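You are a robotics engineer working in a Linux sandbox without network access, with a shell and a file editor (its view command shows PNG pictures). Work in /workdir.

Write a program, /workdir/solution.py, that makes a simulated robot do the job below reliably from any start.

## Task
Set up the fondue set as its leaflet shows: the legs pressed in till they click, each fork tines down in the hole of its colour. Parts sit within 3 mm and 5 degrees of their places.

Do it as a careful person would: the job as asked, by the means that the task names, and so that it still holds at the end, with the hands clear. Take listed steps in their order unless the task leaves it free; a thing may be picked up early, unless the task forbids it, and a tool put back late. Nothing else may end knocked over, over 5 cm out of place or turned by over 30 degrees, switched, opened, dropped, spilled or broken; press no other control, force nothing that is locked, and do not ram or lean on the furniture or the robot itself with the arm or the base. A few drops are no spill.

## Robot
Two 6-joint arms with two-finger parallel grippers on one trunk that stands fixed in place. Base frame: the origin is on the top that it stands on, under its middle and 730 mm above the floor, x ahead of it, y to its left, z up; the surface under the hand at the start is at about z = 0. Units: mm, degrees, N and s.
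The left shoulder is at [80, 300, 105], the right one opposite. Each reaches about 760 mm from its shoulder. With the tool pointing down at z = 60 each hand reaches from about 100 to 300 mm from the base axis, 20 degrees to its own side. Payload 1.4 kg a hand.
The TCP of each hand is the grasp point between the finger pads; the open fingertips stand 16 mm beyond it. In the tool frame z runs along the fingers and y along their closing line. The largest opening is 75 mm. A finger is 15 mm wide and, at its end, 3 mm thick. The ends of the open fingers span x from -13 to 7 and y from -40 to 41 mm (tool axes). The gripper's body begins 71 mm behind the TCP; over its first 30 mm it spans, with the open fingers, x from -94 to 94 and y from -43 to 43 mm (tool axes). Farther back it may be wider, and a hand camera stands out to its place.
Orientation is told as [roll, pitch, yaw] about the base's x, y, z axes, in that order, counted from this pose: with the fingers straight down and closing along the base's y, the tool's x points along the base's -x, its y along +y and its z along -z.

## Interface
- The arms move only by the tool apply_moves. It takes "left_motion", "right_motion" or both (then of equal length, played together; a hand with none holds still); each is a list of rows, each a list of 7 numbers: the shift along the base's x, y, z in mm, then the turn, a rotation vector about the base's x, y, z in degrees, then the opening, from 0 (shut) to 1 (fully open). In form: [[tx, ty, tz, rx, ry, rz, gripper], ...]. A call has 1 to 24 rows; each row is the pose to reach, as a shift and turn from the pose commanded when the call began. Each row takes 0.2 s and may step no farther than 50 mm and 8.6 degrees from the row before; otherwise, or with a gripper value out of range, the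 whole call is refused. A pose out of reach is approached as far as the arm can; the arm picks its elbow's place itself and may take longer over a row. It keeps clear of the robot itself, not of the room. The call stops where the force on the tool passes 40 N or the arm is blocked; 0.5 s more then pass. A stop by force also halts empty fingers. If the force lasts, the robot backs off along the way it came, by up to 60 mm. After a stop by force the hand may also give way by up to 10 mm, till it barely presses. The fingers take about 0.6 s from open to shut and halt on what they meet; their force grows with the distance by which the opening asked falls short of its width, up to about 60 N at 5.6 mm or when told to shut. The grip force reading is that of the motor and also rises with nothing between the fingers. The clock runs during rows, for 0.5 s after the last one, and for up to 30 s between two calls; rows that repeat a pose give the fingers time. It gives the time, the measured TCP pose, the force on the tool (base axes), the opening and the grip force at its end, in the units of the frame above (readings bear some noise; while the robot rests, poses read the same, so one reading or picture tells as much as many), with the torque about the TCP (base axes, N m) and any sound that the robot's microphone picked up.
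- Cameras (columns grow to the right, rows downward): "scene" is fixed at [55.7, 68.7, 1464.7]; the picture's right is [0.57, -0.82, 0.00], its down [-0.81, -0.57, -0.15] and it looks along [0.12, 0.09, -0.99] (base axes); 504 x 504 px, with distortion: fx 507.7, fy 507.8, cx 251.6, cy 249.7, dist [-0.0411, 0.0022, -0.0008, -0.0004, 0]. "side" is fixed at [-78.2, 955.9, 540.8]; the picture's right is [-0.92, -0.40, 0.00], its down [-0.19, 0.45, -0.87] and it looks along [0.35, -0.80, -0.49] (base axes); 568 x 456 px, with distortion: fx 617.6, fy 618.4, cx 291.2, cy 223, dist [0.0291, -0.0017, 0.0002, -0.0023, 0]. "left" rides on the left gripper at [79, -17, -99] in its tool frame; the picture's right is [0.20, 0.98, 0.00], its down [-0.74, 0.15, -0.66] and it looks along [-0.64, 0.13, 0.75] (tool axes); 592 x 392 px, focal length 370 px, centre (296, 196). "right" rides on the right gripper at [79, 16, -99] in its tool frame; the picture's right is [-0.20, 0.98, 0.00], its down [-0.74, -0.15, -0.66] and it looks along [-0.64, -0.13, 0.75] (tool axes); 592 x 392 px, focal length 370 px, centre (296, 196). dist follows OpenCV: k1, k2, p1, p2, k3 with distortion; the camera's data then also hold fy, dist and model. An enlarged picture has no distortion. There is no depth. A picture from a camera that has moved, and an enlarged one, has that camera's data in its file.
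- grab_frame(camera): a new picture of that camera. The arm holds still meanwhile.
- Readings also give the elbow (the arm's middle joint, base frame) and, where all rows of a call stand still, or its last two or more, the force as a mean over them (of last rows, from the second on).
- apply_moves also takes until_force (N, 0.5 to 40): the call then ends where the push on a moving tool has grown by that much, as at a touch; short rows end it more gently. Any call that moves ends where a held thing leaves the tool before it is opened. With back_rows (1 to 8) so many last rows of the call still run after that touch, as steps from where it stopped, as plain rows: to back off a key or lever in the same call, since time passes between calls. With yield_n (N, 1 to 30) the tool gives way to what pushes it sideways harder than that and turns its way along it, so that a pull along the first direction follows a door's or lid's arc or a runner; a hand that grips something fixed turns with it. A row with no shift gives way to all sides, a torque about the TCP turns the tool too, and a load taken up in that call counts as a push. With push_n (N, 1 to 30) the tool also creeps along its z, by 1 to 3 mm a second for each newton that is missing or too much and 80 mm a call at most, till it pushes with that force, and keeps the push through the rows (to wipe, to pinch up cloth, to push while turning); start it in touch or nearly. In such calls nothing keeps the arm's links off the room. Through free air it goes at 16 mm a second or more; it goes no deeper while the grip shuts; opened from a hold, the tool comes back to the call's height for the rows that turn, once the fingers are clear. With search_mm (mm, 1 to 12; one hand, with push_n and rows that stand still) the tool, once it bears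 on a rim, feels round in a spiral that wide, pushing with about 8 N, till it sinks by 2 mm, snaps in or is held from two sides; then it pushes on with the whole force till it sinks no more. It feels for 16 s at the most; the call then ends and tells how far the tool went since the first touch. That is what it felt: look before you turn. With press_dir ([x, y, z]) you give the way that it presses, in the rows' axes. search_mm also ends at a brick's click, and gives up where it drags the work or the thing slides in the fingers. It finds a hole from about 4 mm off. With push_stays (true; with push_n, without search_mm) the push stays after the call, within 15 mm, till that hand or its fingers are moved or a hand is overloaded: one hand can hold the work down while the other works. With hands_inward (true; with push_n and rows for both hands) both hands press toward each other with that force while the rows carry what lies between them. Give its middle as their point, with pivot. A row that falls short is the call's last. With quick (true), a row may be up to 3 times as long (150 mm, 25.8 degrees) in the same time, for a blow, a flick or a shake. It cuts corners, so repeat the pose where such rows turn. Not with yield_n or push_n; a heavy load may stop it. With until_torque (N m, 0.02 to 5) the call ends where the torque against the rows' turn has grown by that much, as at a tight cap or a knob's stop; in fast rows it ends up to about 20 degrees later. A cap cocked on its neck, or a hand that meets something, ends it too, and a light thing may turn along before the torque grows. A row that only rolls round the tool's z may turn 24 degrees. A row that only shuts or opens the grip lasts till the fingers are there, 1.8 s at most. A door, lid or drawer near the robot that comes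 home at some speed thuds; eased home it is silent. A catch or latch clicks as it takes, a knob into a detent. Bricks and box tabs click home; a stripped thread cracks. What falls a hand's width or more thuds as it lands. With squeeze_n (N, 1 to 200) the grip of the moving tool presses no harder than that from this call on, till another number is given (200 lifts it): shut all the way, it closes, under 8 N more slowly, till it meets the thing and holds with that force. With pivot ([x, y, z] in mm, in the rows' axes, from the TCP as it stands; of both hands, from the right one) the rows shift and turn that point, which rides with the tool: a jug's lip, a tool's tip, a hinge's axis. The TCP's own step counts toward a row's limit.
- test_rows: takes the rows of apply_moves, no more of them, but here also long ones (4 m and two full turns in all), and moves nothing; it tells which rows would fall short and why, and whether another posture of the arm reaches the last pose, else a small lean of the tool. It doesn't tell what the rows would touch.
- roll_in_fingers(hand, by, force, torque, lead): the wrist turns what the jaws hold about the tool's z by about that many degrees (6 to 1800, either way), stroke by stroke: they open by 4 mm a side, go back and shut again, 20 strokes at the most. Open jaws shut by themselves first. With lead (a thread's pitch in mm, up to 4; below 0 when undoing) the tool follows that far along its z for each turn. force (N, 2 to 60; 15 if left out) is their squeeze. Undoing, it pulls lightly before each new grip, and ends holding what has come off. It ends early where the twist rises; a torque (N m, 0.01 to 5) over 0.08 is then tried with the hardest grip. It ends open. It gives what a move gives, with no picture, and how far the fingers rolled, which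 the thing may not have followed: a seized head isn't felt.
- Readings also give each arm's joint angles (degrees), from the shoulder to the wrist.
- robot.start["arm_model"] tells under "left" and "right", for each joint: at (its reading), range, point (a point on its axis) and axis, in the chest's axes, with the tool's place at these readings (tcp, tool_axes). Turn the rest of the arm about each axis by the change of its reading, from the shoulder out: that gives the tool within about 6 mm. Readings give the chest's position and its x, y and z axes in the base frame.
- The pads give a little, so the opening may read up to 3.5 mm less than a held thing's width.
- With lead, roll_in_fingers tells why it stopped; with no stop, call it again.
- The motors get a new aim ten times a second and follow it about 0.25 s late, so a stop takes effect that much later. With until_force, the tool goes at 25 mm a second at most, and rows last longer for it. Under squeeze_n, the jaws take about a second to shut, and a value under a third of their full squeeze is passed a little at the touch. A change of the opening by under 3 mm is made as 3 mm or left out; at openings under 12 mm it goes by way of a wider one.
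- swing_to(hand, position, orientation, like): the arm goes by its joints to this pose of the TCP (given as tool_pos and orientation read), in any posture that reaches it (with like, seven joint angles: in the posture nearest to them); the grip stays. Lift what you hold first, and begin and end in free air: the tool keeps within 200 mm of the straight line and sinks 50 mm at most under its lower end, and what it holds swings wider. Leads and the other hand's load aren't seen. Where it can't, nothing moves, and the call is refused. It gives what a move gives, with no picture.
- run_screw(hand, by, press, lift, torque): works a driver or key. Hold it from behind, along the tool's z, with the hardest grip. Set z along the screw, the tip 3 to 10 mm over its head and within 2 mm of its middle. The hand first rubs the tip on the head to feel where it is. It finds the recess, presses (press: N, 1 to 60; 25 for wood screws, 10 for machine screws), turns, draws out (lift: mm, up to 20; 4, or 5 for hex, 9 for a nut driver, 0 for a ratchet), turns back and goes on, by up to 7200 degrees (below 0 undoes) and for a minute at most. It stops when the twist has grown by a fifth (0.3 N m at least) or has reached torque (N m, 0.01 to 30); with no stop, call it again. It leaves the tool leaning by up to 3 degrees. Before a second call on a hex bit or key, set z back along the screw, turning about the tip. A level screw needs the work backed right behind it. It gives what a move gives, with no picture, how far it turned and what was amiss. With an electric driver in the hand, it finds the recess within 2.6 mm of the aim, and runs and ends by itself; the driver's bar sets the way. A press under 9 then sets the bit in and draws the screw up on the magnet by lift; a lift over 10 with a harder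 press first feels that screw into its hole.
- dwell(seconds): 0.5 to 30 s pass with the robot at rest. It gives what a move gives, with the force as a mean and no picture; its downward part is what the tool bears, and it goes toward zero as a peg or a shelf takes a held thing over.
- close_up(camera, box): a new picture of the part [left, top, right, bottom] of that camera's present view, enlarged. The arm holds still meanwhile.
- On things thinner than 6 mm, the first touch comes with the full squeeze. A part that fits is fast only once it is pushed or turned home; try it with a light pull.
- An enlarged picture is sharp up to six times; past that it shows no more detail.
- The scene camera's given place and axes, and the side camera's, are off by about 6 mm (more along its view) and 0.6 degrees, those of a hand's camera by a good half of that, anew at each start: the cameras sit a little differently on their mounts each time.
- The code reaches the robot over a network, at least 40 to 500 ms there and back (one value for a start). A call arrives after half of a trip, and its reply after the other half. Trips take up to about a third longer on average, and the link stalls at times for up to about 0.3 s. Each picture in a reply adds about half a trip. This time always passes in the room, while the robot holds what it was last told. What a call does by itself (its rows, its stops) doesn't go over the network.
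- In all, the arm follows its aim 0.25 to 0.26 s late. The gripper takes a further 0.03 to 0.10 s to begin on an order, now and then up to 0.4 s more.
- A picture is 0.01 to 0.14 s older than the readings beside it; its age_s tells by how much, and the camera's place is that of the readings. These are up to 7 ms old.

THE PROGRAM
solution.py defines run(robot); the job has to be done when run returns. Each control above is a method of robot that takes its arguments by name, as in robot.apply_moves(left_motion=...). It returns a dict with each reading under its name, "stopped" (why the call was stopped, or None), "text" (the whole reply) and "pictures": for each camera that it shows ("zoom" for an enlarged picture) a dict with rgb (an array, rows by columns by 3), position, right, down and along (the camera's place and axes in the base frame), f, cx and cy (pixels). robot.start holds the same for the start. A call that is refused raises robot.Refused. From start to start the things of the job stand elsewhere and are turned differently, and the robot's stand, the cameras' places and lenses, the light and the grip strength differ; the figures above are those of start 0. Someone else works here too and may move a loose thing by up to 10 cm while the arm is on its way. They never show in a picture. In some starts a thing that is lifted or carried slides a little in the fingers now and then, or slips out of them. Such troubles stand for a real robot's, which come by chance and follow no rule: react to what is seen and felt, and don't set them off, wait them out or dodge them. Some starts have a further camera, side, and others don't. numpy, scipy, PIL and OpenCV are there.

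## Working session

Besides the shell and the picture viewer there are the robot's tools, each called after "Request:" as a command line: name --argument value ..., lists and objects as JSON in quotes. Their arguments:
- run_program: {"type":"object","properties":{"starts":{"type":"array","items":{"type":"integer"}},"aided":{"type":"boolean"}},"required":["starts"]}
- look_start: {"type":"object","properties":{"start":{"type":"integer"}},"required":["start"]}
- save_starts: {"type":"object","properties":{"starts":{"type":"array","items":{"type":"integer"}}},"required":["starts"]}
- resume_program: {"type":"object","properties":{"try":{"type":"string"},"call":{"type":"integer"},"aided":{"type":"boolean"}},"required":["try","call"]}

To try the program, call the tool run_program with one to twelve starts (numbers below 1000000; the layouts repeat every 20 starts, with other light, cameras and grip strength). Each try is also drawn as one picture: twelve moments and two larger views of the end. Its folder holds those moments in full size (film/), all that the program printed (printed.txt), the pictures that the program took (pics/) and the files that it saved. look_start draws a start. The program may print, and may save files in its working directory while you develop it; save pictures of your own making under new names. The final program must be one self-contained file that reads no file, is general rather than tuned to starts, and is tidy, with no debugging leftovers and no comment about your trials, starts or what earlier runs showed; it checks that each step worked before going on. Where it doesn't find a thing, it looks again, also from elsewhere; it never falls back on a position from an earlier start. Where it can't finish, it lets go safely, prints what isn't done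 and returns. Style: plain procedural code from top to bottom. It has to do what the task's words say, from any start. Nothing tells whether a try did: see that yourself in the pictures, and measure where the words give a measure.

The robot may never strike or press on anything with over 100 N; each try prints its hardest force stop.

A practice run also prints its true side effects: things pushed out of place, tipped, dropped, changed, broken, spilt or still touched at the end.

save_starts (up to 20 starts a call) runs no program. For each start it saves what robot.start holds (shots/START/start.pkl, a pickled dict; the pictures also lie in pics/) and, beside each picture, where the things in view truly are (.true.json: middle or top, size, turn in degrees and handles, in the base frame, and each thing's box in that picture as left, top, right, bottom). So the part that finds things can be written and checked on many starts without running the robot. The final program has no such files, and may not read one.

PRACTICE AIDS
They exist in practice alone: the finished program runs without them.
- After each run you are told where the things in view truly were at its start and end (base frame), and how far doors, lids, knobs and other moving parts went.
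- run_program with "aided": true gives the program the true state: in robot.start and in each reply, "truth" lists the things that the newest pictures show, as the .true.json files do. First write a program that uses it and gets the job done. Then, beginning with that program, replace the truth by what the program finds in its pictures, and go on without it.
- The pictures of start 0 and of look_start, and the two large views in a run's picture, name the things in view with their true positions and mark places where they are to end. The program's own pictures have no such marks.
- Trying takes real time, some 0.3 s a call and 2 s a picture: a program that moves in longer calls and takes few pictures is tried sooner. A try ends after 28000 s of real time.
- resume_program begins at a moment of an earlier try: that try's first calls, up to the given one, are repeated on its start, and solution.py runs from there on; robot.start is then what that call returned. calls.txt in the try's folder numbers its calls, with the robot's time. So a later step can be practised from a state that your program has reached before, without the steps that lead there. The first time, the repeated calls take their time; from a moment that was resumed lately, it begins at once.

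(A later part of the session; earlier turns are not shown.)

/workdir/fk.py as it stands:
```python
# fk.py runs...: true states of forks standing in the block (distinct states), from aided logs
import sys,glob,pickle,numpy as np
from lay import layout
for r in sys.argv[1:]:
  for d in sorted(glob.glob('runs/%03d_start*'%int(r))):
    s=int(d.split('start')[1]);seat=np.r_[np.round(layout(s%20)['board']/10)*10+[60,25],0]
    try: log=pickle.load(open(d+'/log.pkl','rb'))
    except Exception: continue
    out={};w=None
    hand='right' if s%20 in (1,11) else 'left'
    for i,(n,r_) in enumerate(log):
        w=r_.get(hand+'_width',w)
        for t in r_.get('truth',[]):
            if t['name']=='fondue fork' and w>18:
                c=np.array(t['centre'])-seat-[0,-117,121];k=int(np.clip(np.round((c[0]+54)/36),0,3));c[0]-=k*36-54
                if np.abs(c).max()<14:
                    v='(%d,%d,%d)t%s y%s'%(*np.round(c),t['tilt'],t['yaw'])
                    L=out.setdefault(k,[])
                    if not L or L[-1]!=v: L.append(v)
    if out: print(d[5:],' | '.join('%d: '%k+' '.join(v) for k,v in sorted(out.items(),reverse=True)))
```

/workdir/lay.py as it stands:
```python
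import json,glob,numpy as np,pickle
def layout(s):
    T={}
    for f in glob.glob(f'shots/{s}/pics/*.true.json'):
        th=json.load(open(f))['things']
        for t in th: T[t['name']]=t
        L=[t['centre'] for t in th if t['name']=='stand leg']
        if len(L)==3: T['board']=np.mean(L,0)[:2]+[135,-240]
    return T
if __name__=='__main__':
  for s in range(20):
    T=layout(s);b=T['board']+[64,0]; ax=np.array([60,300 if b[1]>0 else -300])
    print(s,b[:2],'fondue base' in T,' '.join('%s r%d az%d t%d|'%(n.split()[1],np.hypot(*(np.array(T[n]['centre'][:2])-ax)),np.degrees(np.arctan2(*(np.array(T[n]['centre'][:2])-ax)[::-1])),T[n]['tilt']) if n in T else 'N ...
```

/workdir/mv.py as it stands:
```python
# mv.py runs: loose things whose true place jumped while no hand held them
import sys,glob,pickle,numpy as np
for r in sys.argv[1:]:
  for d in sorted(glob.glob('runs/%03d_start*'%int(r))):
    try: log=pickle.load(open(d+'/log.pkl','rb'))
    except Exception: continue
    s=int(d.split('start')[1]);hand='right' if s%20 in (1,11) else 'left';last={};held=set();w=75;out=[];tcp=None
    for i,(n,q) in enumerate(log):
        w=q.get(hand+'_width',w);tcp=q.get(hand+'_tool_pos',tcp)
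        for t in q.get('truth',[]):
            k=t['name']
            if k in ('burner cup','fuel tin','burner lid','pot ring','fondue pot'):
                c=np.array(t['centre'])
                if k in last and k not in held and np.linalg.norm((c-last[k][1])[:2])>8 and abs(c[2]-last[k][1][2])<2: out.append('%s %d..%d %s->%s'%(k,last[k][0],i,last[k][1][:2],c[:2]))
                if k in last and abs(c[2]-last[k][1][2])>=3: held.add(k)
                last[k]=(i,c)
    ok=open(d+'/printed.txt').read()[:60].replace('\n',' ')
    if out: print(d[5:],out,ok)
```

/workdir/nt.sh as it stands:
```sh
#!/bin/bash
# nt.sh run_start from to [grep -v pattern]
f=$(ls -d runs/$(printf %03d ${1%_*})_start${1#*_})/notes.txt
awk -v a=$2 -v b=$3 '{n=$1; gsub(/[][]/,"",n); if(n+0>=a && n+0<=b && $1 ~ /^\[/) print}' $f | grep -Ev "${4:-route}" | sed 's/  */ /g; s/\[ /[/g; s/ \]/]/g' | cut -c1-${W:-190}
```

Request:
run_program --starts '[73,74,75,76,78,79,80,86]' --aided true

```text
start 73: the program ran to its end; ended at 1054 s after 593 calls; force stops 0; side effects: none; picture: runs/019_start73/film.png
truly, at the start (base frame, mm): burner cup middle [283.0, 273.0, 24.0], turned 85.0 degrees; fuel tin middle [159.0, 128.0, 15.0], turned -11.0 degrees; burner lid middle [258.0, 163.0, 25.0], turned 61.0 degrees; pot ring middle [475.0, -5.0, 16.0], turned -90.0 degrees; fondue pot middle [395.0, 503.0, 41.0], turned 75.0 degrees; fondue fork middle [311.0, -19.0, 27.0], turned -90.0 degrees; fondue fork middle [311.0, 65.0, 27.0], turned -90.0 degrees; fondue fork middle [311.0, -61.0, 27.0], turned -90.0 degrees; fondue fork middle [311.0, 23.0, 27.0], turned -90.0 degrees; stand leg middle [235.0, 530.0, 60.0], turned -90.0 degrees; stand leg middle [235.0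, 480.0, 60.0], turned -90.0 degrees; stand leg middle [235.0, 430.0, 60.0], turned -90.0 degrees; teal t-shirt middle [388.0, -211.0, 32.0], its own corners (two of the hem, then the upper outer ends) [[309.0, -215.0, 1.0], [381.0, -207.0, 1.0], [437.0, -309.0, 1.0], [333.0, -134.0, 1.0]], the middle of its top edge [472.0, -233.0, 5.0], 20% lying open; fondue base middle [434.0, 240.0, 45.0], turned -90.0 degrees; grey work board middle [370.0, 240.0, 16.0], turned -90.0 degrees; fondue set leaflet middle [645.0, 240.0, 133.0], turned -90.0 degrees
truly, at the end (base frame, mm): burner cup middle [430.0, 266.0, 42.0], turned 79.0 degrees; fuel tin middle [431.0, 266.0, 47.0], turned 44.0 degrees; burner lid middle [431.0, 266.0, 64.0], turned 85.0 degrees; pot ring middle [430.0, 265.0, 116.0], turned -49.0 degrees; fondue pot middle [430.0, 267.0, 146.0], turned 90.0 degrees; fondue fork middle [486.0, 149.0, 121.0], turned 90.0 degrees; fondue fork middle [450.0, 149.0, 121.0], turned 89.0 degrees; fondue fork middle [414.0, 149.0, 121.0], turned 90.0 degrees; fondue fork middle [378.0, 149.0, 121.0], turned 88.0 degrees; stand leg middle [401.0, 315.0, 76.0], turned -129.0 degrees; stand leg middle [488.0, 265.0, 76.0], turned -132.0 degrees; stand leg middle [401.0, 215.0, 76.0], turned -133.0 degrees; teal t-shirt middle [388.0, -211.0, 32.0], its own corners (two of the hem, then the upper outer ends) [[309.0, -215.0, 1.0], [381.0, -207.0, 1.0], [437.0, -309.0, 1.0], [333.0, -134.0, 1.0]], the middle of its top edge [472.0, -233.0, 5.0], 20% lying open; grey work board middle [370.0, 240.0, 16.0], turned -90.0 degrees; fondue base middle [434.0, 240.0, 45.0], turned -90.0 degrees; fondue set leaflet middle [645.0, 240.0, 133.0], turned -90.0 degrees
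ok cup 68 164.1; ok tin 96 204.8; ok lid 125 249.2; ok leg 1 150 284.6; ok leg 2 174 321.3; ok leg 3 198 356.8; ring: the ring slipped out of the fingers
ok ring 260 476.1; ok pot 295 541.9; ok red fork 362 650.8; ok yellow fork 438 784.1; ok green fork 517 911.9; ok blue fork 592 1041.8; The fondue set is set up.

start 74: the program ran to its end; ended at 1121 s after 576 calls; force stops 0; side effects: none; picture: runs/019_start74/film.png
truly, at the start (base frame, mm): burner cup middle [270.0, 285.0, 24.0], turned -90.0 degrees; fuel tin middle [298.0, 201.0, 25.0], turned -153.0 degrees; burner lid middle [192.0, 117.0, 22.0], turned -98.0 degrees; pot ring middle [475.0, -55.0, 16.0], turned -90.0 degrees; fondue pot middle [378.0, 439.0, 41.0], turned -165.0 degrees; fondue fork middle [311.0, -69.0, 27.0], turned -90.0 degrees; fondue fork middle [311.0, 15.0, 27.0], turned -90.0 degrees; fondue fork middle [311.0, -111.0, 27.0], turned -90.0 degrees; fondue fork middle [311.0, -27.0, 27.0], turned -90.0 degrees; stand leg middle [235.0, 480.0, 60.0], turned -90.0 degrees; stand leg middle [235.0, 430.0, 60.0], turned -90.0 degrees; stand leg middle [235.0, 380.0, 60.0], turned -90.0 degrees; teal t-shirt middle [388.0, -261.0, 32.0], its own corners (two of the hem, then the upper outer ends) [[309.0, -265.0, 1.0], [381.0, -257.0, 1.0], [437.0, -359.0, 1.0], [333.0, -184.0, 1.0]], the middle of its top edge [472.0, -283.0, 5.0], 20% lying open; lid middle [665.0, -230.0, 167.0], turned -90.0 degrees; lid middle [665.0, -380.0, 167.0], turned -90.0 degrees; red napkin middle [365.0, 698.0, 17.0], its own corners [[344.0, 802.0, 1.0], [272.0, 685.0, 5.0], [356.0, 554.0, 26.0], [467.0, 754.0, 1.0]], 35% lying open
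truly, at the end (base frame, mm): burner cup middle [430.0, 215.0, 42.0], turned -93.0 degrees; fuel tin middle [431.0, 216.0, 47.0], turned -147.0 degrees; burner lid middle [430.0, 214.0, 64.0], turned -46.0 degrees; pot ring middle [431.0, 215.0, 116.0], turned -57.0 degrees; fondue pot middle [430.0, 214.0, 146.0], turned 91.0 degrees; fondue fork middle [487.0, 99.0, 121.0], turned 91.0 degrees; fondue fork middle [450.0, 99.0, 121.0], turned 92.0 degrees; fondue fork middle [414.0, 99.0, 121.0], turned 89.0 degrees; fondue fork middle [378.0, 99.0, 121.0], turned 87.0 degrees; stand leg middle [401.0, 265.0, 76.0], turned -135.0 degrees; stand leg middle [401.0, 165.0, 76.0], turned -142.0 degrees; stand leg middle [488.0, 215.0, 76.0], turned -133.0 degrees; teal t-shirt middle [388.0, -261.0, 32.0], its own corners (two of the hem, then the upper outer ends) [[309.0, -265.0, 1.0], [381.0, -257.0, 1.0], [437.0, -359.0, 1.0], [333.0, -184.0, 1.0]], the middle of its top edge [472.0, -283.0, 5.0], 20% lying open; grey work board middle [370.0, 190.0, 16.0], turned -90.0 degrees; fondue base middle [434.0, 190.0, 45.0], turned -90.0 degrees; lid middle [665.0, -230.0, 167.0], turned -90.0 degrees
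ok cup 82 208.1; ok tin 110 251.4; ok lid 137 295.9; ok leg 1 168 355.1; ok leg 2 192 394.5; ok leg 3 217 434.7; ok ring 251 503.1; ok pot 287 577.9; ok red fork 361 702.6; ok yellow fork 426 833.0; ok green fork 508 981.1; ok blue fork 575 1106.2; The fondue set is set up.

start 75: the program ran to its end; ended at 1188 s after 624 calls; force stops 0; side effects: none; picture: runs/019_start75/film.png
truly, at the start (base frame, mm): burner cup middle [228.0, 415.0, 24.0], turned 135.0 degrees; fuel tin middle [220.0, 295.0, 25.0], turned -90.0 degrees; burner lid middle [147.0, 200.0, 23.0], turned 59.0 degrees; pot ring middle [425.0, 45.0, 16.0], turned -90.0 degrees; fondue pot middle [393.0, 534.0, 41.0], turned 14.0 degrees; fondue fork middle [261.0, 31.0, 27.0], turned -90.0 degrees; fondue fork middle [261.0, 115.0, 27.0], turned -90.0 degrees; fondue fork middle [261.0, -11.0, 27.0], turned -90.0 degrees; fondue fork middle [261.0, 73.0, 27.0], turned -90.0 degrees; stand leg middle [185.0, 580.0, 60.0], turned -90.0 degrees; stand leg middle [185.0, 530.0, 60.0], turned -90.0 degrees; stand leg middle [185.0, 480.0, 60.0], turned -90.0 degrees; fondue base middle [384.0, 290.0, 45.0], turned -90.0 degrees; grey work board middle [320.0, 290.0, 16.0], turned -90.0 degrees; teal t-shirt middle [338.0, -161.0, 32.0], its own corners (two of the hem, then the upper outer ends) [[259.0, -165.0, 1.0], [331.0, -157.0, 1.0], [387.0, -259.0, 1.0], [283.0, -84.0, 1.0]], the middle of its top edge [422.0, -183.0, 5.0], 20% lying open; fondue set leaflet middle [595.0, 290.0, 133.0], turned -90.0 degrees
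truly, at the end (base frame, mm): burner cup middle [379.0, 315.0, 42.0], turned 104.0 degrees; fuel tin middle [379.0, 317.0, 47.0], turned -96.0 degrees; burner lid middle [380.0, 316.0, 64.0], turned 85.0 degrees; pot ring middle [381.0, 315.0, 116.0], turned -59.0 degrees; fondue pot middle [381.0, 315.0, 146.0], turned -90.0 degrees; fondue fork middle [436.0, 199.0, 121.0], turned 89.0 degrees; fondue fork middle [401.0, 199.0, 121.0], turned 93.0 degrees; fondue fork middle [364.0, 199.0, 121.0], turned 91.0 degrees; fondue fork middle [328.0, 199.0, 121.0], turned 94.0 degrees; stand leg middle [438.0, 315.0, 76.0], turned -153.0 degrees; stand leg middle [351.0, 365.0, 76.0], turned -142.0 degrees; stand leg middle [351.0, 265.0, 76.0], turned -153.0 degrees; grey work board middle [320.0, 290.0, 16.0], turned -90.0 degrees; fondue base middle [384.0, 290.0, 45.0], turned -90.0 degrees; teal t-shirt middle [338.0, -161.0, 32.0], its own corners (two of the hem, then the upper outer ends) [[259.0, -165.0, 1.0], [331.0, -157.0, 1.0], [387.0, -259.0, 1.0], [283.0, -84.0, 1.0]], the middle of its top edge [422.0, -183.0, 5.0], 20% lying open; fondue set leaflet middle [595.0, 290.0, 133.0], turned -90.0 degrees
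ok cup 80 206.0; ok tin 109 250.4; ok lid 136 294.4; ok leg 1 160 335.9; ok leg 2 185 375.4; ok leg 3 228 453.3; ok ring 255 499.7; ok pot 292 576.7; ok red fork 371 714.3; ok yellow fork 450 861.8; ok green fork 537 1021.1; ok blue fork 623 1174.1; The fondue set is set up.

start 76: the program ran to its end; ended at 1554 s after 752 calls; force stops 0; side effects: none; picture: runs/019_start76/film.png
truly, at the start (base frame, mm): burner cup middle [297.0, 382.0, 24.0], turned -11.0 degrees; fuel tin middle [275.0, 251.0, 25.0], turned 88.0 degrees; burner lid middle [153.0, 167.0, 15.0], turned 99.0 degrees; pot ring middle [475.0, 45.0, 16.0], turned -90.0 degrees; fondue pot middle [354.0, 526.0, 41.0], turned 111.0 degrees; fondue fork middle [311.0, 31.0, 27.0], turned -90.0 degrees; fondue fork middle [311.0, 115.0, 27.0], turned -90.0 degrees; fondue fork middle [311.0, -11.0, 27.0], turned -90.0 degrees; fondue fork middle [311.0, 73.0, 27.0], turned -90.0 degrees; stand leg middle [235.0, 580.0, 60.0], turned -90.0 degrees; stand leg middle [235.0, 530.0, 60.0], turned -90.0 degrees; stand leg middle [235.0, 480.0, 60.0], turned -90.0 degrees; fondue base middle [434.0, 290.0, 45.0], turned -90.0 degrees; grey work board middle [370.0, 290.0, 16.0], turned -90.0 degrees; teal t-shirt middle [388.0, -161.0, 32.0], its own corners (two of the hem, then the upper outer ends) [[309.0, -165.0, 1.0], [381.0, -157.0, 1.0], [437.0, -259.0, 1.0], [333.0, -84.0, 1.0]], the middle of its top edge [472.0, -183.0, 5.0], 20% lying open; fondue set leaflet middle [645.0, 290.0, 133.0], turned -90.0 degrees
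truly, at the end (base frame, mm): burner cup middle [430.0, 315.0, 42.0], turned -16.0 degrees; fuel tin middle [431.0, 315.0, 47.0], turned 170.0 degrees; burner lid middle [431.0, 316.0, 64.0], turned 140.0 degrees; pot ring middle [431.0, 314.0, 116.0], turned -49.0 degrees; fondue pot middle [431.0, 316.0, 146.0], turned 90.0 degrees; fondue fork middle [487.0, 199.0, 121.0], turned 88.0 degrees; fondue fork middle [450.0, 199.0, 121.0], turned 92.0 degrees; fondue fork middle [414.0, 199.0, 121.0], turned 89.0 degrees; fondue fork middle [378.0, 198.0, 121.0], turned 90.0 degrees; stand leg middle [401.0, 365.0, 76.0], turned -140.0 degrees; stand leg middle [488.0, 315.0, 76.0], turned -141.0 degrees; stand leg middle [401.0, 265.0, 76.0], turned -148.0 degrees; grey work board middle [370.0, 290.0, 16.0], turned -90.0 degrees; fondue base middle [434.0, 290.0, 45.0], turned -90.0 degrees; teal t-shirt middle [388.0, -161.0, 32.0], its own corners (two of the hem, then the upper outer ends) [[309.0, -165.0, 1.0], [381.0, -157.0, 1.0], [437.0, -259.0, 1.0], [333.0, -84.0, 1.0]], the middle of its top edge [472.0, -183.0, 5.0], 20% lying open; fondue set leaflet middle [645.0, 290.0, 133.0], turned -90.0 degrees
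ok cup 69 166.6; ok tin 97 211.6; ok lid 124 257.5; ok leg 1 149 296.9; ok leg 2 342 816.8; ok leg 3 366 854.5; ok ring 400 921.1; ok pot 437 996.6; ok red fork 507 1112.3; ok yellow fork 590 1261.5; ok green fork 673 1401.4; ok blue fork 751 1540.5; The fondue set is set up.

start 78: the program ran to its end; ended at 1074 s after 603 calls; force stops 0; side effects: none; picture: runs/019_start78/film.png
truly, at the start (base frame, mm): burner cup middle [259.0, 159.0, 24.0], turned 61.0 degrees; fuel tin middle [273.0, 265.0, 25.0], turned -96.0 degrees; burner lid middle [175.0, 84.0, 20.0], turned -4.0 degrees; pot ring middle [475.0, -5.0, 16.0], turned -90.0 degrees; fondue pot middle [345.0, 485.0, 41.0], turned 109.0 degrees; fondue fork middle [311.0, -19.0, 27.0], turned -90.0 degrees; fondue fork middle [311.0, 65.0, 27.0], turned -90.0 degrees; fondue fork middle [311.0, -61.0, 27.0], turned -90.0 degrees; fondue fork middle [311.0, 23.0, 27.0], turned -90.0 degrees; stand leg middle [235.0, 530.0, 60.0], turned -90.0 degrees; stand leg middle [235.0, 480.0, 60.0], turned -90.0 degrees; stand leg middle [235.0, 430.0, 60.0], turned -90.0 degrees; fondue base middle [434.0, 240.0, 45.0], turned -90.0 degrees; grey work board middle [370.0, 240.0, 16.0], turned -90.0 degrees; teal t-shirt middle [388.0, -211.0, 32.0], its own corners (two of the hem, then the upper outer ends) [[309.0, -215.0, 1.0], [381.0, -207.0, 1.0], [437.0, -309.0, 1.0], [333.0, -134.0, 1.0]], the middle of its top edge [472.0, -233.0, 5.0], 20% lying open; fondue set leaflet middle [645.0, 240.0, 133.0], turned -90.0 degrees
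truly, at the end (base frame, mm): burner cup middle [431.0, 266.0, 42.0], turned 100.0 degrees; fuel tin middle [431.0, 265.0, 47.0], turned -94.0 degrees; burner lid middle [431.0, 265.0, 64.0], turned 70.0 degrees; pot ring middle [430.0, 265.0, 116.0], turned -62.0 degrees; fondue pot middle [431.0, 264.0, 146.0], turned 91.0 degrees; fondue fork middle [487.0, 149.0, 121.0], turned 92.0 degrees; fondue fork middle [451.0, 149.0, 121.0], turned 89.0 degrees; fondue fork middle [414.0, 149.0, 121.0], turned 89.0 degrees; fondue fork middle [378.0, 148.0, 121.0], turned 90.0 degrees; stand leg middle [401.0, 315.0, 76.0], turned -146.0 degrees; stand leg middle [401.0, 215.0, 76.0], turned -153.0 degrees; stand leg middle [488.0, 265.0, 76.0], turned -129.0 degrees; grey work board middle [370.0, 240.0, 16.0], turned -90.0 degrees; teal t-shirt middle [388.0, -211.0, 32.0], its own corners (two of the hem, then the upper outer ends) [[309.0, -215.0, 1.0], [381.0, -207.0, 1.0], [437.0, -309.0, 1.0], [333.0, -134.0, 1.0]], the middle of its top edge [472.0, -233.0, 5.0], 20% lying open; fondue base middle [434.0, 240.0, 45.0], turned -90.0 degrees; fondue set leaflet middle [645.0, 240.0, 133.0], turned -90.0 degrees
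ok cup 67 158.8; ok tin 95 201.3; ok lid 126 249.2; ok leg 1 150 284.7; ok leg 2 174 321.6; ok leg 3 198 359.0; ok ring 227 408.8; ok pot 263 479.1; ok red fork 352 624.6; ok yellow fork 431 766.9; ok green fork 520 922.0; ok blue fork 602 1061.4; The fondue set is set up.

start 79: the program ran to its end; ended at 1079 s after 621 calls; force stops 0; side effects: none; picture: runs/019_start79/film.png
truly, at the start (base frame, mm): burner cup middle [270.0, 285.0, 24.0], turned -90.0 degrees; fuel tin middle [266.0, 178.0, 25.0], turned 85.0 degrees; burner lid middle [179.0, 97.0, 20.0], turned 16.0 degrees; pot ring middle [495.0, -98.0, 16.0], turned -87.0 degrees; fondue pot middle [381.0, 431.0, 41.0], turned 77.0 degrees; fondue fork middle [311.0, -69.0, 27.0], turned -90.0 degrees; fondue fork middle [311.0, 15.0, 27.0], turned -90.0 degrees; fondue fork middle [311.0, -111.0, 27.0], turned -90.0 degrees; fondue fork middle [311.0, -27.0, 27.0], turned -90.0 degrees; stand leg middle [235.0, 480.0, 60.0], turned -90.0 degrees; stand leg middle [235.0, 430.0, 60.0], turned -90.0 degrees; stand leg middle [235.0, 380.0, 60.0], turned -90.0 degrees; teal t-shirt middle [388.0, -261.0, 32.0], its own corners (two of the hem, then the upper outer ends) [[309.0, -265.0, 1.0], [381.0, -257.0, 1.0], [437.0, -359.0, 1.0], [333.0, -184.0, 1.0]], the middle of its top edge [472.0, -283.0, 5.0], 20% lying open; grey work board middle [370.0, 190.0, 16.0], turned -90.0 degrees; fondue base middle [434.0, 190.0, 45.0], turned -90.0 degrees; fondue set leaflet middle [645.0, 190.0, 133.0], turned -90.0 degrees
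truly, at the end (base frame, mm): burner cup middle [430.0, 216.0, 42.0], turned -112.0 degrees; fuel tin middle [430.0, 215.0, 47.0], turned 108.0 degrees; burner lid middle [430.0, 215.0, 64.0], turned 70.0 degrees; pot ring middle [431.0, 215.0, 116.0], turned -60.0 degrees; fondue pot middle [430.0, 216.0, 146.0], turned 90.0 degrees; fondue fork middle [486.0, 98.0, 121.0], turned 90.0 degrees; fondue fork middle [451.0, 99.0, 121.0], turned 94.0 degrees; fondue fork middle [414.0, 99.0, 121.0], turned 87.0 degrees; fondue fork middle [378.0, 99.0, 121.0], turned 90.0 degrees; stand leg middle [401.0, 165.0, 76.0], turned -163.0 degrees; stand leg middle [401.0, 265.0, 76.0], turned -143.0 degrees; stand leg middle [488.0, 215.0, 76.0], turned -126.0 degrees; teal t-shirt middle [388.0, -261.0, 32.0], its own corners (two of the hem, then the upper outer ends) [[309.0, -265.0, 1.0], [381.0, -257.0, 1.0], [437.0, -359.0, 1.0], [333.0, -184.0, 1.0]], the middle of its top edge [472.0, -283.0, 5.0], 20% lying open; grey work board middle [370.0, 190.0, 16.0], turned -90.0 degrees; fondue base middle [434.0, 190.0, 45.0], turned -90.0 degrees; fondue set leaflet middle [645.0, 190.0, 133.0], turned -90.0 degrees
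ok cup 85 185.0; ok tin 114 225.0; ok lid 142 267.6; ok leg 1 167 305.1; ok leg 2 192 341.3; ok leg 3 216 378.4; ring: the ring slipped out of the fingers
ok ring 279 495.0; ok pot 315 560.6; ok red fork 384 669.4; ok yellow fork 470 810.8; ok green fork 538 931.8; ok blue fork 620 1064.9; The fondue set is set up.

start 80: the program ran to its end; ended at 1180 s after 603 calls; force stops 0; side effects: none; picture: runs/019_start80/film.png
truly, at the start (base frame, mm): burner cup middle [216.0, 369.0, 24.0], turned -105.0 degrees; fuel tin middle [250.0, 259.0, 25.0], turned 123.0 degrees; burner lid middle [115.0, 86.0, 15.0], turned -47.0 degrees; pot ring middle [425.0, -5.0, 16.0], turned -90.0 degrees; fondue pot middle [389.0, 504.0, 41.0], turned -96.0 degrees; fondue fork middle [261.0, -19.0, 27.0], turned -90.0 degrees; fondue fork middle [261.0, 65.0, 27.0], turned -90.0 degrees; fondue fork middle [261.0, -61.0, 27.0], turned -90.0 degrees; fondue fork middle [261.0, 23.0, 27.0], turned -90.0 degrees; stand leg middle [185.0, 530.0, 60.0], turned -90.0 degrees; stand leg middle [185.0, 480.0, 60.0], turned -90.0 degrees; stand leg middle [185.0, 430.0, 60.0], turned -90.0 degrees; fondue base middle [384.0, 240.0, 45.0], turned -90.0 degrees; teal t-shirt middle [338.0, -211.0, 32.0], its own corners (two of the hem, then the upper outer ends) [[259.0, -215.0, 1.0], [331.0, -207.0, 1.0], [387.0, -309.0, 1.0], [283.0, -134.0, 1.0]], the middle of its top edge [422.0, -233.0, 5.0], 20% lying open; grey work board middle [320.0, 240.0, 16.0], turned -90.0 degrees; fondue set leaflet middle [598.0, 224.0, 133.0], turned -90.0 degrees
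truly, at the end (base frame, mm): burner cup middle [379.0, 265.0, 42.0], turned -99.0 degrees; fuel tin middle [380.0, 265.0, 47.0], turned 129.0 degrees; burner lid middle [380.0, 265.0, 64.0], turned 25.0 degrees; pot ring middle [379.0, 265.0, 116.0], turned -63.0 degrees; fondue pot middle [380.0, 266.0, 146.0], turned -89.0 degrees; fondue fork middle [436.0, 149.0, 121.0], turned 91.0 degrees; fondue fork middle [400.0, 149.0, 121.0], turned 92.0 degrees; fondue fork middle [364.0, 149.0, 121.0], turned 88.0 degrees; fondue fork middle [328.0, 148.0, 121.0], turned 88.0 degrees; stand leg middle [438.0, 265.0, 76.0], turned -155.0 degrees; stand leg middle [351.0, 315.0, 76.0], turned -133.0 degrees; stand leg middle [351.0, 215.0, 76.0], turned -148.0 degrees; teal t-shirt middle [338.0, -211.0, 32.0], its own corners (two of the hem, then the upper outer ends) [[259.0, -215.0, 1.0], [331.0, -207.0, 1.0], [387.0, -309.0, 1.0], [283.0, -134.0, 1.0]], the middle of its top edge [422.0, -233.0, 5.0], 20% lying open; grey work board middle [320.0, 240.0, 16.0], turned -90.0 degrees; fondue base middle [384.0, 240.0, 45.0], turned -90.0 degrees; lid middle [615.0, -330.0, 167.0], turned -90.0 degrees
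ok cup 71 180.3; ok tin 99 226.9; ok lid 126 276.6; ok leg 1 151 322.2; ok leg 2 178 365.5; ok leg 3 202 406.1; ok ring 229 456.6; ok pot 265 532.8; ok red fork 350 681.8; ok yellow fork 434 845.2; ok green fork 518 1000.1; ok blue fork 602 1165.1; The fondue set is set up.

start 86: the program ran to its end; ended at 1262 s after 605 calls; force stops 0; side effects: none; picture: runs/019_start86/film.png
truly, at the start (base frame, mm): burner cup middle [285.0, 364.0, 24.0], turned 33.0 degrees; fuel tin middle [177.0, 161.0, 15.0], turned 54.0 degrees; burner lid middle [278.0, 265.0, 25.0], turned 146.0 degrees; pot ring middle [475.0, -5.0, 16.0], turned -90.0 degrees; fondue pot middle [415.0, 465.0, 41.0], turned 0.0 degrees; fondue fork middle [311.0, -19.0, 27.0], turned -90.0 degrees; fondue fork middle [311.0, 65.0, 27.0], turned -90.0 degrees; fondue fork middle [311.0, -61.0, 27.0], turned -90.0 degrees; fondue fork middle [311.0, 23.0, 27.0], turned -90.0 degrees; stand leg middle [235.0, 530.0, 60.0], turned -90.0 degrees; stand leg middle [235.0, 480.0, 60.0], turned -90.0 degrees; stand leg middle [235.0, 430.0, 60.0], turned -90.0 degrees; fondue base middle [434.0, 240.0, 45.0], turned -90.0 degrees; teal t-shirt middle [388.0, -211.0, 32.0], its own corners (two of the hem, then the upper outer ends) [[309.0, -215.0, 1.0], [381.0, -207.0, 1.0], [437.0, -309.0, 1.0], [333.0, -134.0, 1.0]], the middle of its top edge [472.0, -233.0, 5.0], 20% lying open; grey work board middle [370.0, 240.0, 16.0], turned -90.0 degrees; fondue set leaflet middle [645.0, 240.0, 133.0], turned -90.0 degrees
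truly, at the end (base frame, mm): burner cup middle [429.0, 264.0, 42.0], turned 9.0 degrees; fuel tin middle [430.0, 266.0, 47.0], turned 98.0 degrees; burner lid middle [430.0, 265.0, 64.0], turned 145.0 degrees; pot ring middle [430.0, 266.0, 116.0], turned -57.0 degrees; fondue pot middle [431.0, 265.0, 146.0], turned -90.0 degrees; fondue fork middle [487.0, 149.0, 121.0], turned 91.0 degrees; fondue fork middle [451.0, 149.0, 121.0], turned 90.0 degrees; fondue fork middle [414.0, 148.0, 121.0], turned 83.0 degrees; fondue fork middle [378.0, 149.0, 121.0], turned 90.0 degrees; stand leg middle [401.0, 215.0, 76.0], turned -151.0 degrees; stand leg middle [401.0, 315.0, 76.0], turned -138.0 degrees; stand leg middle [488.0, 265.0, 76.0], turned -130.0 degrees; teal t-shirt middle [388.0, -211.0, 32.0], its own corners (two of the hem, then the upper outer ends) [[309.0, -215.0, 1.0], [381.0, -207.0, 1.0], [437.0, -309.0, 1.0], [333.0, -134.0, 1.0]], the middle of its top edge [472.0, -233.0, 5.0], 20% lying open; grey work board middle [370.0, 240.0, 16.0], turned -90.0 degrees; fondue base middle [434.0, 240.0, 45.0], turned -90.0 degrees; fondue set leaflet middle [645.0, 240.0, 133.0], turned -90.0 degrees
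ok cup 69 181.2; ok tin 97 232.3; ok lid 125 283.9; ok leg 1 150 331.7; ok leg 2 175 377.3; ok leg 3 199 422.5; ok ring 226 476.2; ok pot 261 554.4; ok red fork 348 720.1; ok yellow fork 435 899.6; ok green fork 518 1071.2; ok blue fork 604 1246.1; The fondue set is set up.
```

```bash
cd /workdir && python3 mv.py 19 | cut -c1-250; W=150 ./nt.sh 19_76 150 320 "route|viewpoints|play|base " | head -70
```

```text
019_start79 ['burner cup 40..41 [270. 285.]->[298. 329.]', 'burner cup 41..42 [298. 329.]->[302. 336.]'] ok cup 85 185.0; ok tin 114 225.0; ok lid 142 267.6; ok leg 
[153] part leg 2 2 0.16 0.12 [-3.97 11.55 2.61 -3.16 0.17 -0.] [396.58 282.47 31.68]
[153] part leg 2 2 0.25 0.24 [-1.95 20.39 -4.95 20.24 -23.5 0.] [418.26 310.88 31.2]
[166] leads leg 2 0.50 0.37[457. 312. 79.]0 0.34[460. 324. 79.]0 0.25[455. 339. 79.]0
[170] leads leg 2 0.56 0.37[457. 312. 79.]0 0.35[431. 243. 79.]0 0.35[436. 243. 79.]0
[172] leads leg 2 0.54 0.89[515. 331. 62.]0 0.89[536. 334. 52.]0 0.54[548. 336. 52.]0
[176] part leg 2 2 0.54 0.37 [-8.4 -12.46 -2.54 -0.28 -1.17 0.] [507.79 318.11 9.47]
[176] part leg 2 2 0.73 0.66 [-22.39 -6.98 17.13 -5.27 -13.21 0.] [504.19 319.29 30.66]
[188] leads leg 2 0.50 0.86[401. 274. 79.]0 0.83[234. 590. 62.]0 0.50[465. 327. 79.]0
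[194] part leg 2 2 0.16 0.09 [11.05 -12.11 -3.04 -1.93 -0.52 -0.] [412.2 259.89 25.99]
[194] part leg 2 2 0.23 0.24 [14.99 -11.66 7.23 -19.87 11.33 0.] [406.06 245.14 40.16]
[206] leads leg 2 0.50 0.35[460. 324. 77.]0 0.34[458. 312. 77.]0 0.23[455. 339. 77.]0
[210] leads leg 2 0.56 0.51[351. 361. 18.]89 0.49[351. 340. 18.]89 0.47[351. 329. 18.]89
[212] leads leg 2 0.54 0.54[554. 336. 8.]89 0.52[552. 336. 50.]0 0.52[571. 339. 8.]89
[216] part leg 2 2 0.07 0.06 [8.46 -2.98 -4.1 -0.11 0.69 -0.45] [611.96 340.83 3.3]
[216] part leg 2 2 -0.02 0.07 [1.19 -10.05 2.82 -0.1 0.89 0.24] [511.91 318.73 11.6]
[216] part leg 2 2 0.17 0.18 [20.59 -11.7 -0.68 1.79 -5.49 -4.45] [624.26 328.58 12.25]
[216] part leg 2 2 0.10 0.14 [18.5 -23.25 -7.51 2.28 -18.71 15.13] [535.59 293.69 -15.37]
[228] leads leg 2 0.50 0.35[457. 310. 77.]0 0.34[460. 323. 77.]0 0.22[455. 340. 77.]0
[232] leads leg 2 0.56 0.52[351. 361. 18.]89 0.47[350. 339. 18.]89 0.42[350. 313. 18.]89
[234] leads leg 2 0.54 0.52[351. 361. 18.]89 0.50[349. 360. 18.]89 0.47[350. 339. 18.]89
[236] leads leg 2 0.52 0.89[238. 516. 60.]0 0.77[242. 558. 18.]89 0.62[557. 359. 8.]89
[240] part leg 2 2 0.19 0.13 [10.61 -0.82 1.52 0.07 2.63 0.] [245.96 515.73 11.57]
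[240] part leg 2 2 0.54 0.97 [-4.54 -25.25 -4.73 0.03 0.27 -0.] [232.87 491.27 5.27]
[252] leads leg 2 0.50 0.84[401. 274. 77.]0 0.83[234. 590. 60.]0 0.49[505. 315. 77.]0
[258] part leg 2 2 0.15 0.16 [-0.84 1.82 -10.73 0.34 2.2 -0.] [397.92 275.84 16.31]
[258] part leg 2 2 0.12 0.10 [15.16 -6.07 -0.77 -21.88 20.4 0.] [398.84 249.42 32.89]
[271] leads leg 2 0.50 0.35[458. 312. 77.]0 0.33[461. 325. 77.]0 0.22[455. 339. 77.]0
[275] leads leg 2 0.56 0.50[351. 358. 18.]89 0.48[351. 351. 18.]89 0.47[351. 333. 18.]89
[277] leads leg 2 0.54 0.87[519. 330. 60.]0 0.86[538. 333. 50.]0 0.72[544. 334. 50.]0
[281] part leg 2 2 0.16 0.23 [-13.48 12.51 -6.2 -3.48 -4.22 -0.] [509.16 339.89 4.03]
[281] part leg 2 2 0.52 0.44 [-21.68 8.83 7.25 14.03 -10.95 0.] [506.68 351.29 19.64]
[294] leads leg 2 0.50 0.39[457. 312. 77.]0 0.33[461. 325. 77.]0 0.26[455. 339. 77.]0
[298] leads leg 2 0.56 0.51[350. 363. 18.]89 0.48[351. 353. 18.]89 0.46[351. 329. 18.]89
[300] leads leg 2 0.54 0.57[555. 336. 8.]89 0.56[556. 336. 8.]89 0.53[349. 355. 18.]89
[304] part leg 2 2 0.09 0.06 [8.27 -5.81 -1.79 -0.18 0.86 -2.35] [612.55 336.08 5.45]
[304] part leg 2 2 -0.03 0.04 [4.28 -3.2 -2.7 -0.08 0.49 -3.1] [515.11 328.63 5.73]
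[304] part leg 2 2 0.16 0.14 [19.02 -12.19 2.45 0.81 -1.3 -1.7] [623.23 330.26 11.68]
[304] part leg 2 2 0.10 0.17 [18.24 -22.73 -10.03 2.46 -16.52 16.58] [535.74 293.17 -16.18]
[316] leads leg 2 0.50 0.83[234. 590. 60.]0 0.48[466. 327. 77.]0 0.48[539. 447. 8.]89
```

```bash
cd /workdir && W=150 ./nt.sh 19_75 186 210 "route|viewpoints|play|base " | head; grep "leads leg" runs/019_start7[56]/notes.txt | grep "\[1[0-9]\]" | cut -c1-140; for s in 73 79; do n=$(grep FAILED runs/019_start$s/notes.txt | sed 's/\[\([0-9]*\)\].*/\1/'); W=200 ./nt.sh 19_$s $((n-5)) $((n)) "route|viewpoints"; done; python3 fk.py 19 | cut -c1-200
```

```text
[189] part leg 3 2 0.07 0.06 [7.51 -3.54 0.73 -0.25 0.71 -0.] [138.88 596.62 2.74]
[189] part leg 3 2 0.13 0.08 [-2.09 -3.61 -0.09 -6.11 4.11 -0.] [126.33 591.46 2.32]
[201] leads leg 3 0.50 0.30[432. 308. 62.]0 0.07[386. 156. 62.]0 0.06[489. 133. 52.]0
[206] leads leg 3 0.56 0.69[155. 464. 62.]0 0.30[148. 465. 62.]0 0.30[432. 308. 62.]0
[210] part leg 3 2 0.66 0.58 [-0.21 -0.75 0.34 0.31 1.22 0.] [153.92 463.33 12.36]
[210] evidence leg 3 [0.65 0.63] [67, 68]
[210] in place? leg 3 [-169.04 213.39 -15.65] [0.18 1.25 -0.]
[210] grasp leg 3 [6, 0] 0.99 0.99
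runs/019_start75/notes.txt:[12] leads leg 1 0.58 0.57[392. 156.  62.]0 0.56[489. 134.  52.]0 0.55[476.  68.  52.]0
runs/019_start75/notes.txt:[12] leads leg 2 0.58 0.57[392. 156.  62.]0 0.56[489. 134.  52.]0 0.55[476.  68.  52.]0
runs/019_start75/notes.txt:[12] leads leg 3 0.58 0.57[392. 156.  62.]0 0.56[489. 134.  52.]0 0.55[476.  68.  52.]0
runs/019_start76/notes.txt:[12] leads leg 1 0.58 0.86[234. 541.  62.]0 0.86[401. 274.  79.]0 0.85[234. 490.  62.]0
runs/019_start76/notes.txt:[12] leads leg 2 0.58 0.86[401. 274.  79.]0 0.85[234. 490.  62.]0 0.83[234. 590.  62.]0
runs/019_start76/notes.txt:[12] leads leg 3 0.58 0.85[234. 490.  62.]0 0.83[234. 590.  62.]0 0.67[486. 324.  79.]0
[204] part ring 1 0.65 0.89 [3.19 2.38 -0.61 0.01 -0.03 0.] [467.23 -0.93 9.39]
[205] play left 5 374.60 at [475.64 45.89 55.42] lag [-1.79 -0.15 -2.94] F [-1.8, 0.9, -2.2] w 29.50 0.10 
[206] part ring 1 0.66 0.86 [0.43 0.31 1.47 -0.1 -0.1 -0.] [467.68 -0.64 10.86]
[207] play left 5 376.90 at [477.53 46.37 30.81] lag [-0.27 -0.01 0.83] F [4.2, -1.8, 0.7] w 29.50 0.10 
[208] play left 2 378.20 at [478.35 46.26 32.1] lag [0.53 -0.11 2.13] F [-4.9, 1.2, 0.4] w 11.40 54.80 
[209] play left 7 380.10 at [477.9 45.17 63.08] lag [0.26 -1.35 -11.84] F [-3.4, 2.5, -1.2] w 0.00 42.70 stopped in row 5 (left hand): the held thing left the tool; the commanded pose is now the measu
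[209] FAILED ring the ring slipped out of the fingers
[224] part ring 1 0.74 0.81 [-1.38 0.9 -0.57 -0.17 -0.03 -0.] [500.61 -96.17 13.03]
[225] play left 6 396.10 at [520.6 -51.26 30.87] lag [-0.62 0.95 -1.1] F [5.2, -5.0, 1.5] w 29.70 0.10 
[226] play left 2 397.30 at [521.32 -52.11 33.65] lag [0.08 0.15 1.7] F [3.3, -3.0, 2.4] w 11.30 49.90 
[227] play left 7 399.30 at [521.33 -51.9 75.5] lag [0.09 0.3 -1.44] F [-7.4, 4.7, -2.0] w 11.30 50.30 
[228] held ring near [-0.05 -0.01 -1.02 0.16 -0.34 -0.06] gain 2.08 0.48 [8.52 0.38 12.51 -1.17 -3.47 0.55]
[228] place ring 36 0.98 [433.77 218.88 110. 0. 0. 39.74]
[229] play left 16 401.20 at [520.28 -50.04 78.12] lag [89.69 -327. -101.32] F [0.0, -1.0, -1.2] w 0.00 38.20 stopped in row 1 (left hand): the held thing left the tool; the commanded pose is now the 
[229] FAILED ring the ring slipped out of the fingers
019_start73 3: (-8,1,-1)t7 y90.0 (2,1,0)t0 y90.0 | 2: (-8,1,-1)t7 y90.0 (2,1,0)t0 y89.0 | 1: (-8,1,-1)t7 y90.0 (2,1,0)t0 y90.0 | 0: (-8,1,-1)t7 y90.0
019_start74 3: (-8,1,-1)t7 y90.0 (2,1,0)t0 y91.0 | 2: (-8,1,-1)t7 y90.0 (2,1,0)t0 y92.0 | 1: (-8,1,-1)t7 y90.0 (2,1,0)t0 y89.0 | 0: (-8,1,-1)t7 y90.0
019_start75 3: (-8,1,-1)t7 y90.0 (2,1,0)t0 y89.0 | 2: (-8,1,-1)t7 y90.0 (2,1,0)t0 y93.0 | 1: (-8,1,-1)t7 y90.0 (2,1,0)t0 y91.0 | 0: (-8,1,-1)t7 y90.0
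019_start76 3: (-8,1,-1)t7 y90.0 (2,1,0)t0 y88.0 | 2: (-8,1,-1)t7 y90.0 (2,1,0)t0 y92.0 | 1: (-8,1,-1)t7 y90.0 (2,1,0)t0 y89.0 | 0: (-8,0,-1)t7 y90.0
019_start78 3: (-8,0,-1)t7 y90.0 (2,1,0)t0 y92.0 (3,1,0)t0 y92.0 | 2: (-8,1,-1)t7 y90.0 (2,1,0)t0 y89.0 | 1: (-8,1,-1)t7 y90.0 (2,1,0)t0 y89.0 | 0: (-8,0,-1)t7 y90.0
019_start79 3: (-8,1,-1)t7 y90.0 (2,0,0)t0 y90.0 | 2: (-8,1,-1)t7 y90.0 (3,1,0)t1 y94.0 | 1: (-8,1,-1)t7 y90.0 (2,1,0)t0 y87.0 | 0: (-8,1,-1)t7 y90.0
019_start80 3: (-8,1,-1)t7 y90.0 (2,1,0)t0 y91.0 | 2: (-8,1,-1)t7 y90.0 (2,1,0)t0 y92.0 | 1: (-8,1,-1)t7 y90.0 (2,1,0)t0 y88.0 | 0: (-8,0,-1)t7 y90.0
019_start86 3: (-8,1,-1)t7 y90.0 (2,1,0)t0 y91.0 (3,1,0)t0 y91.0 | 2: (-8,1,-1)t7 y90.0 (2,1,0)t0 y90.0 | 1: (-8,0,-1)t7 y90.0 (2,0,0)t0 y83.0 | 0: (-8,1,-1)t7 y90.0
```

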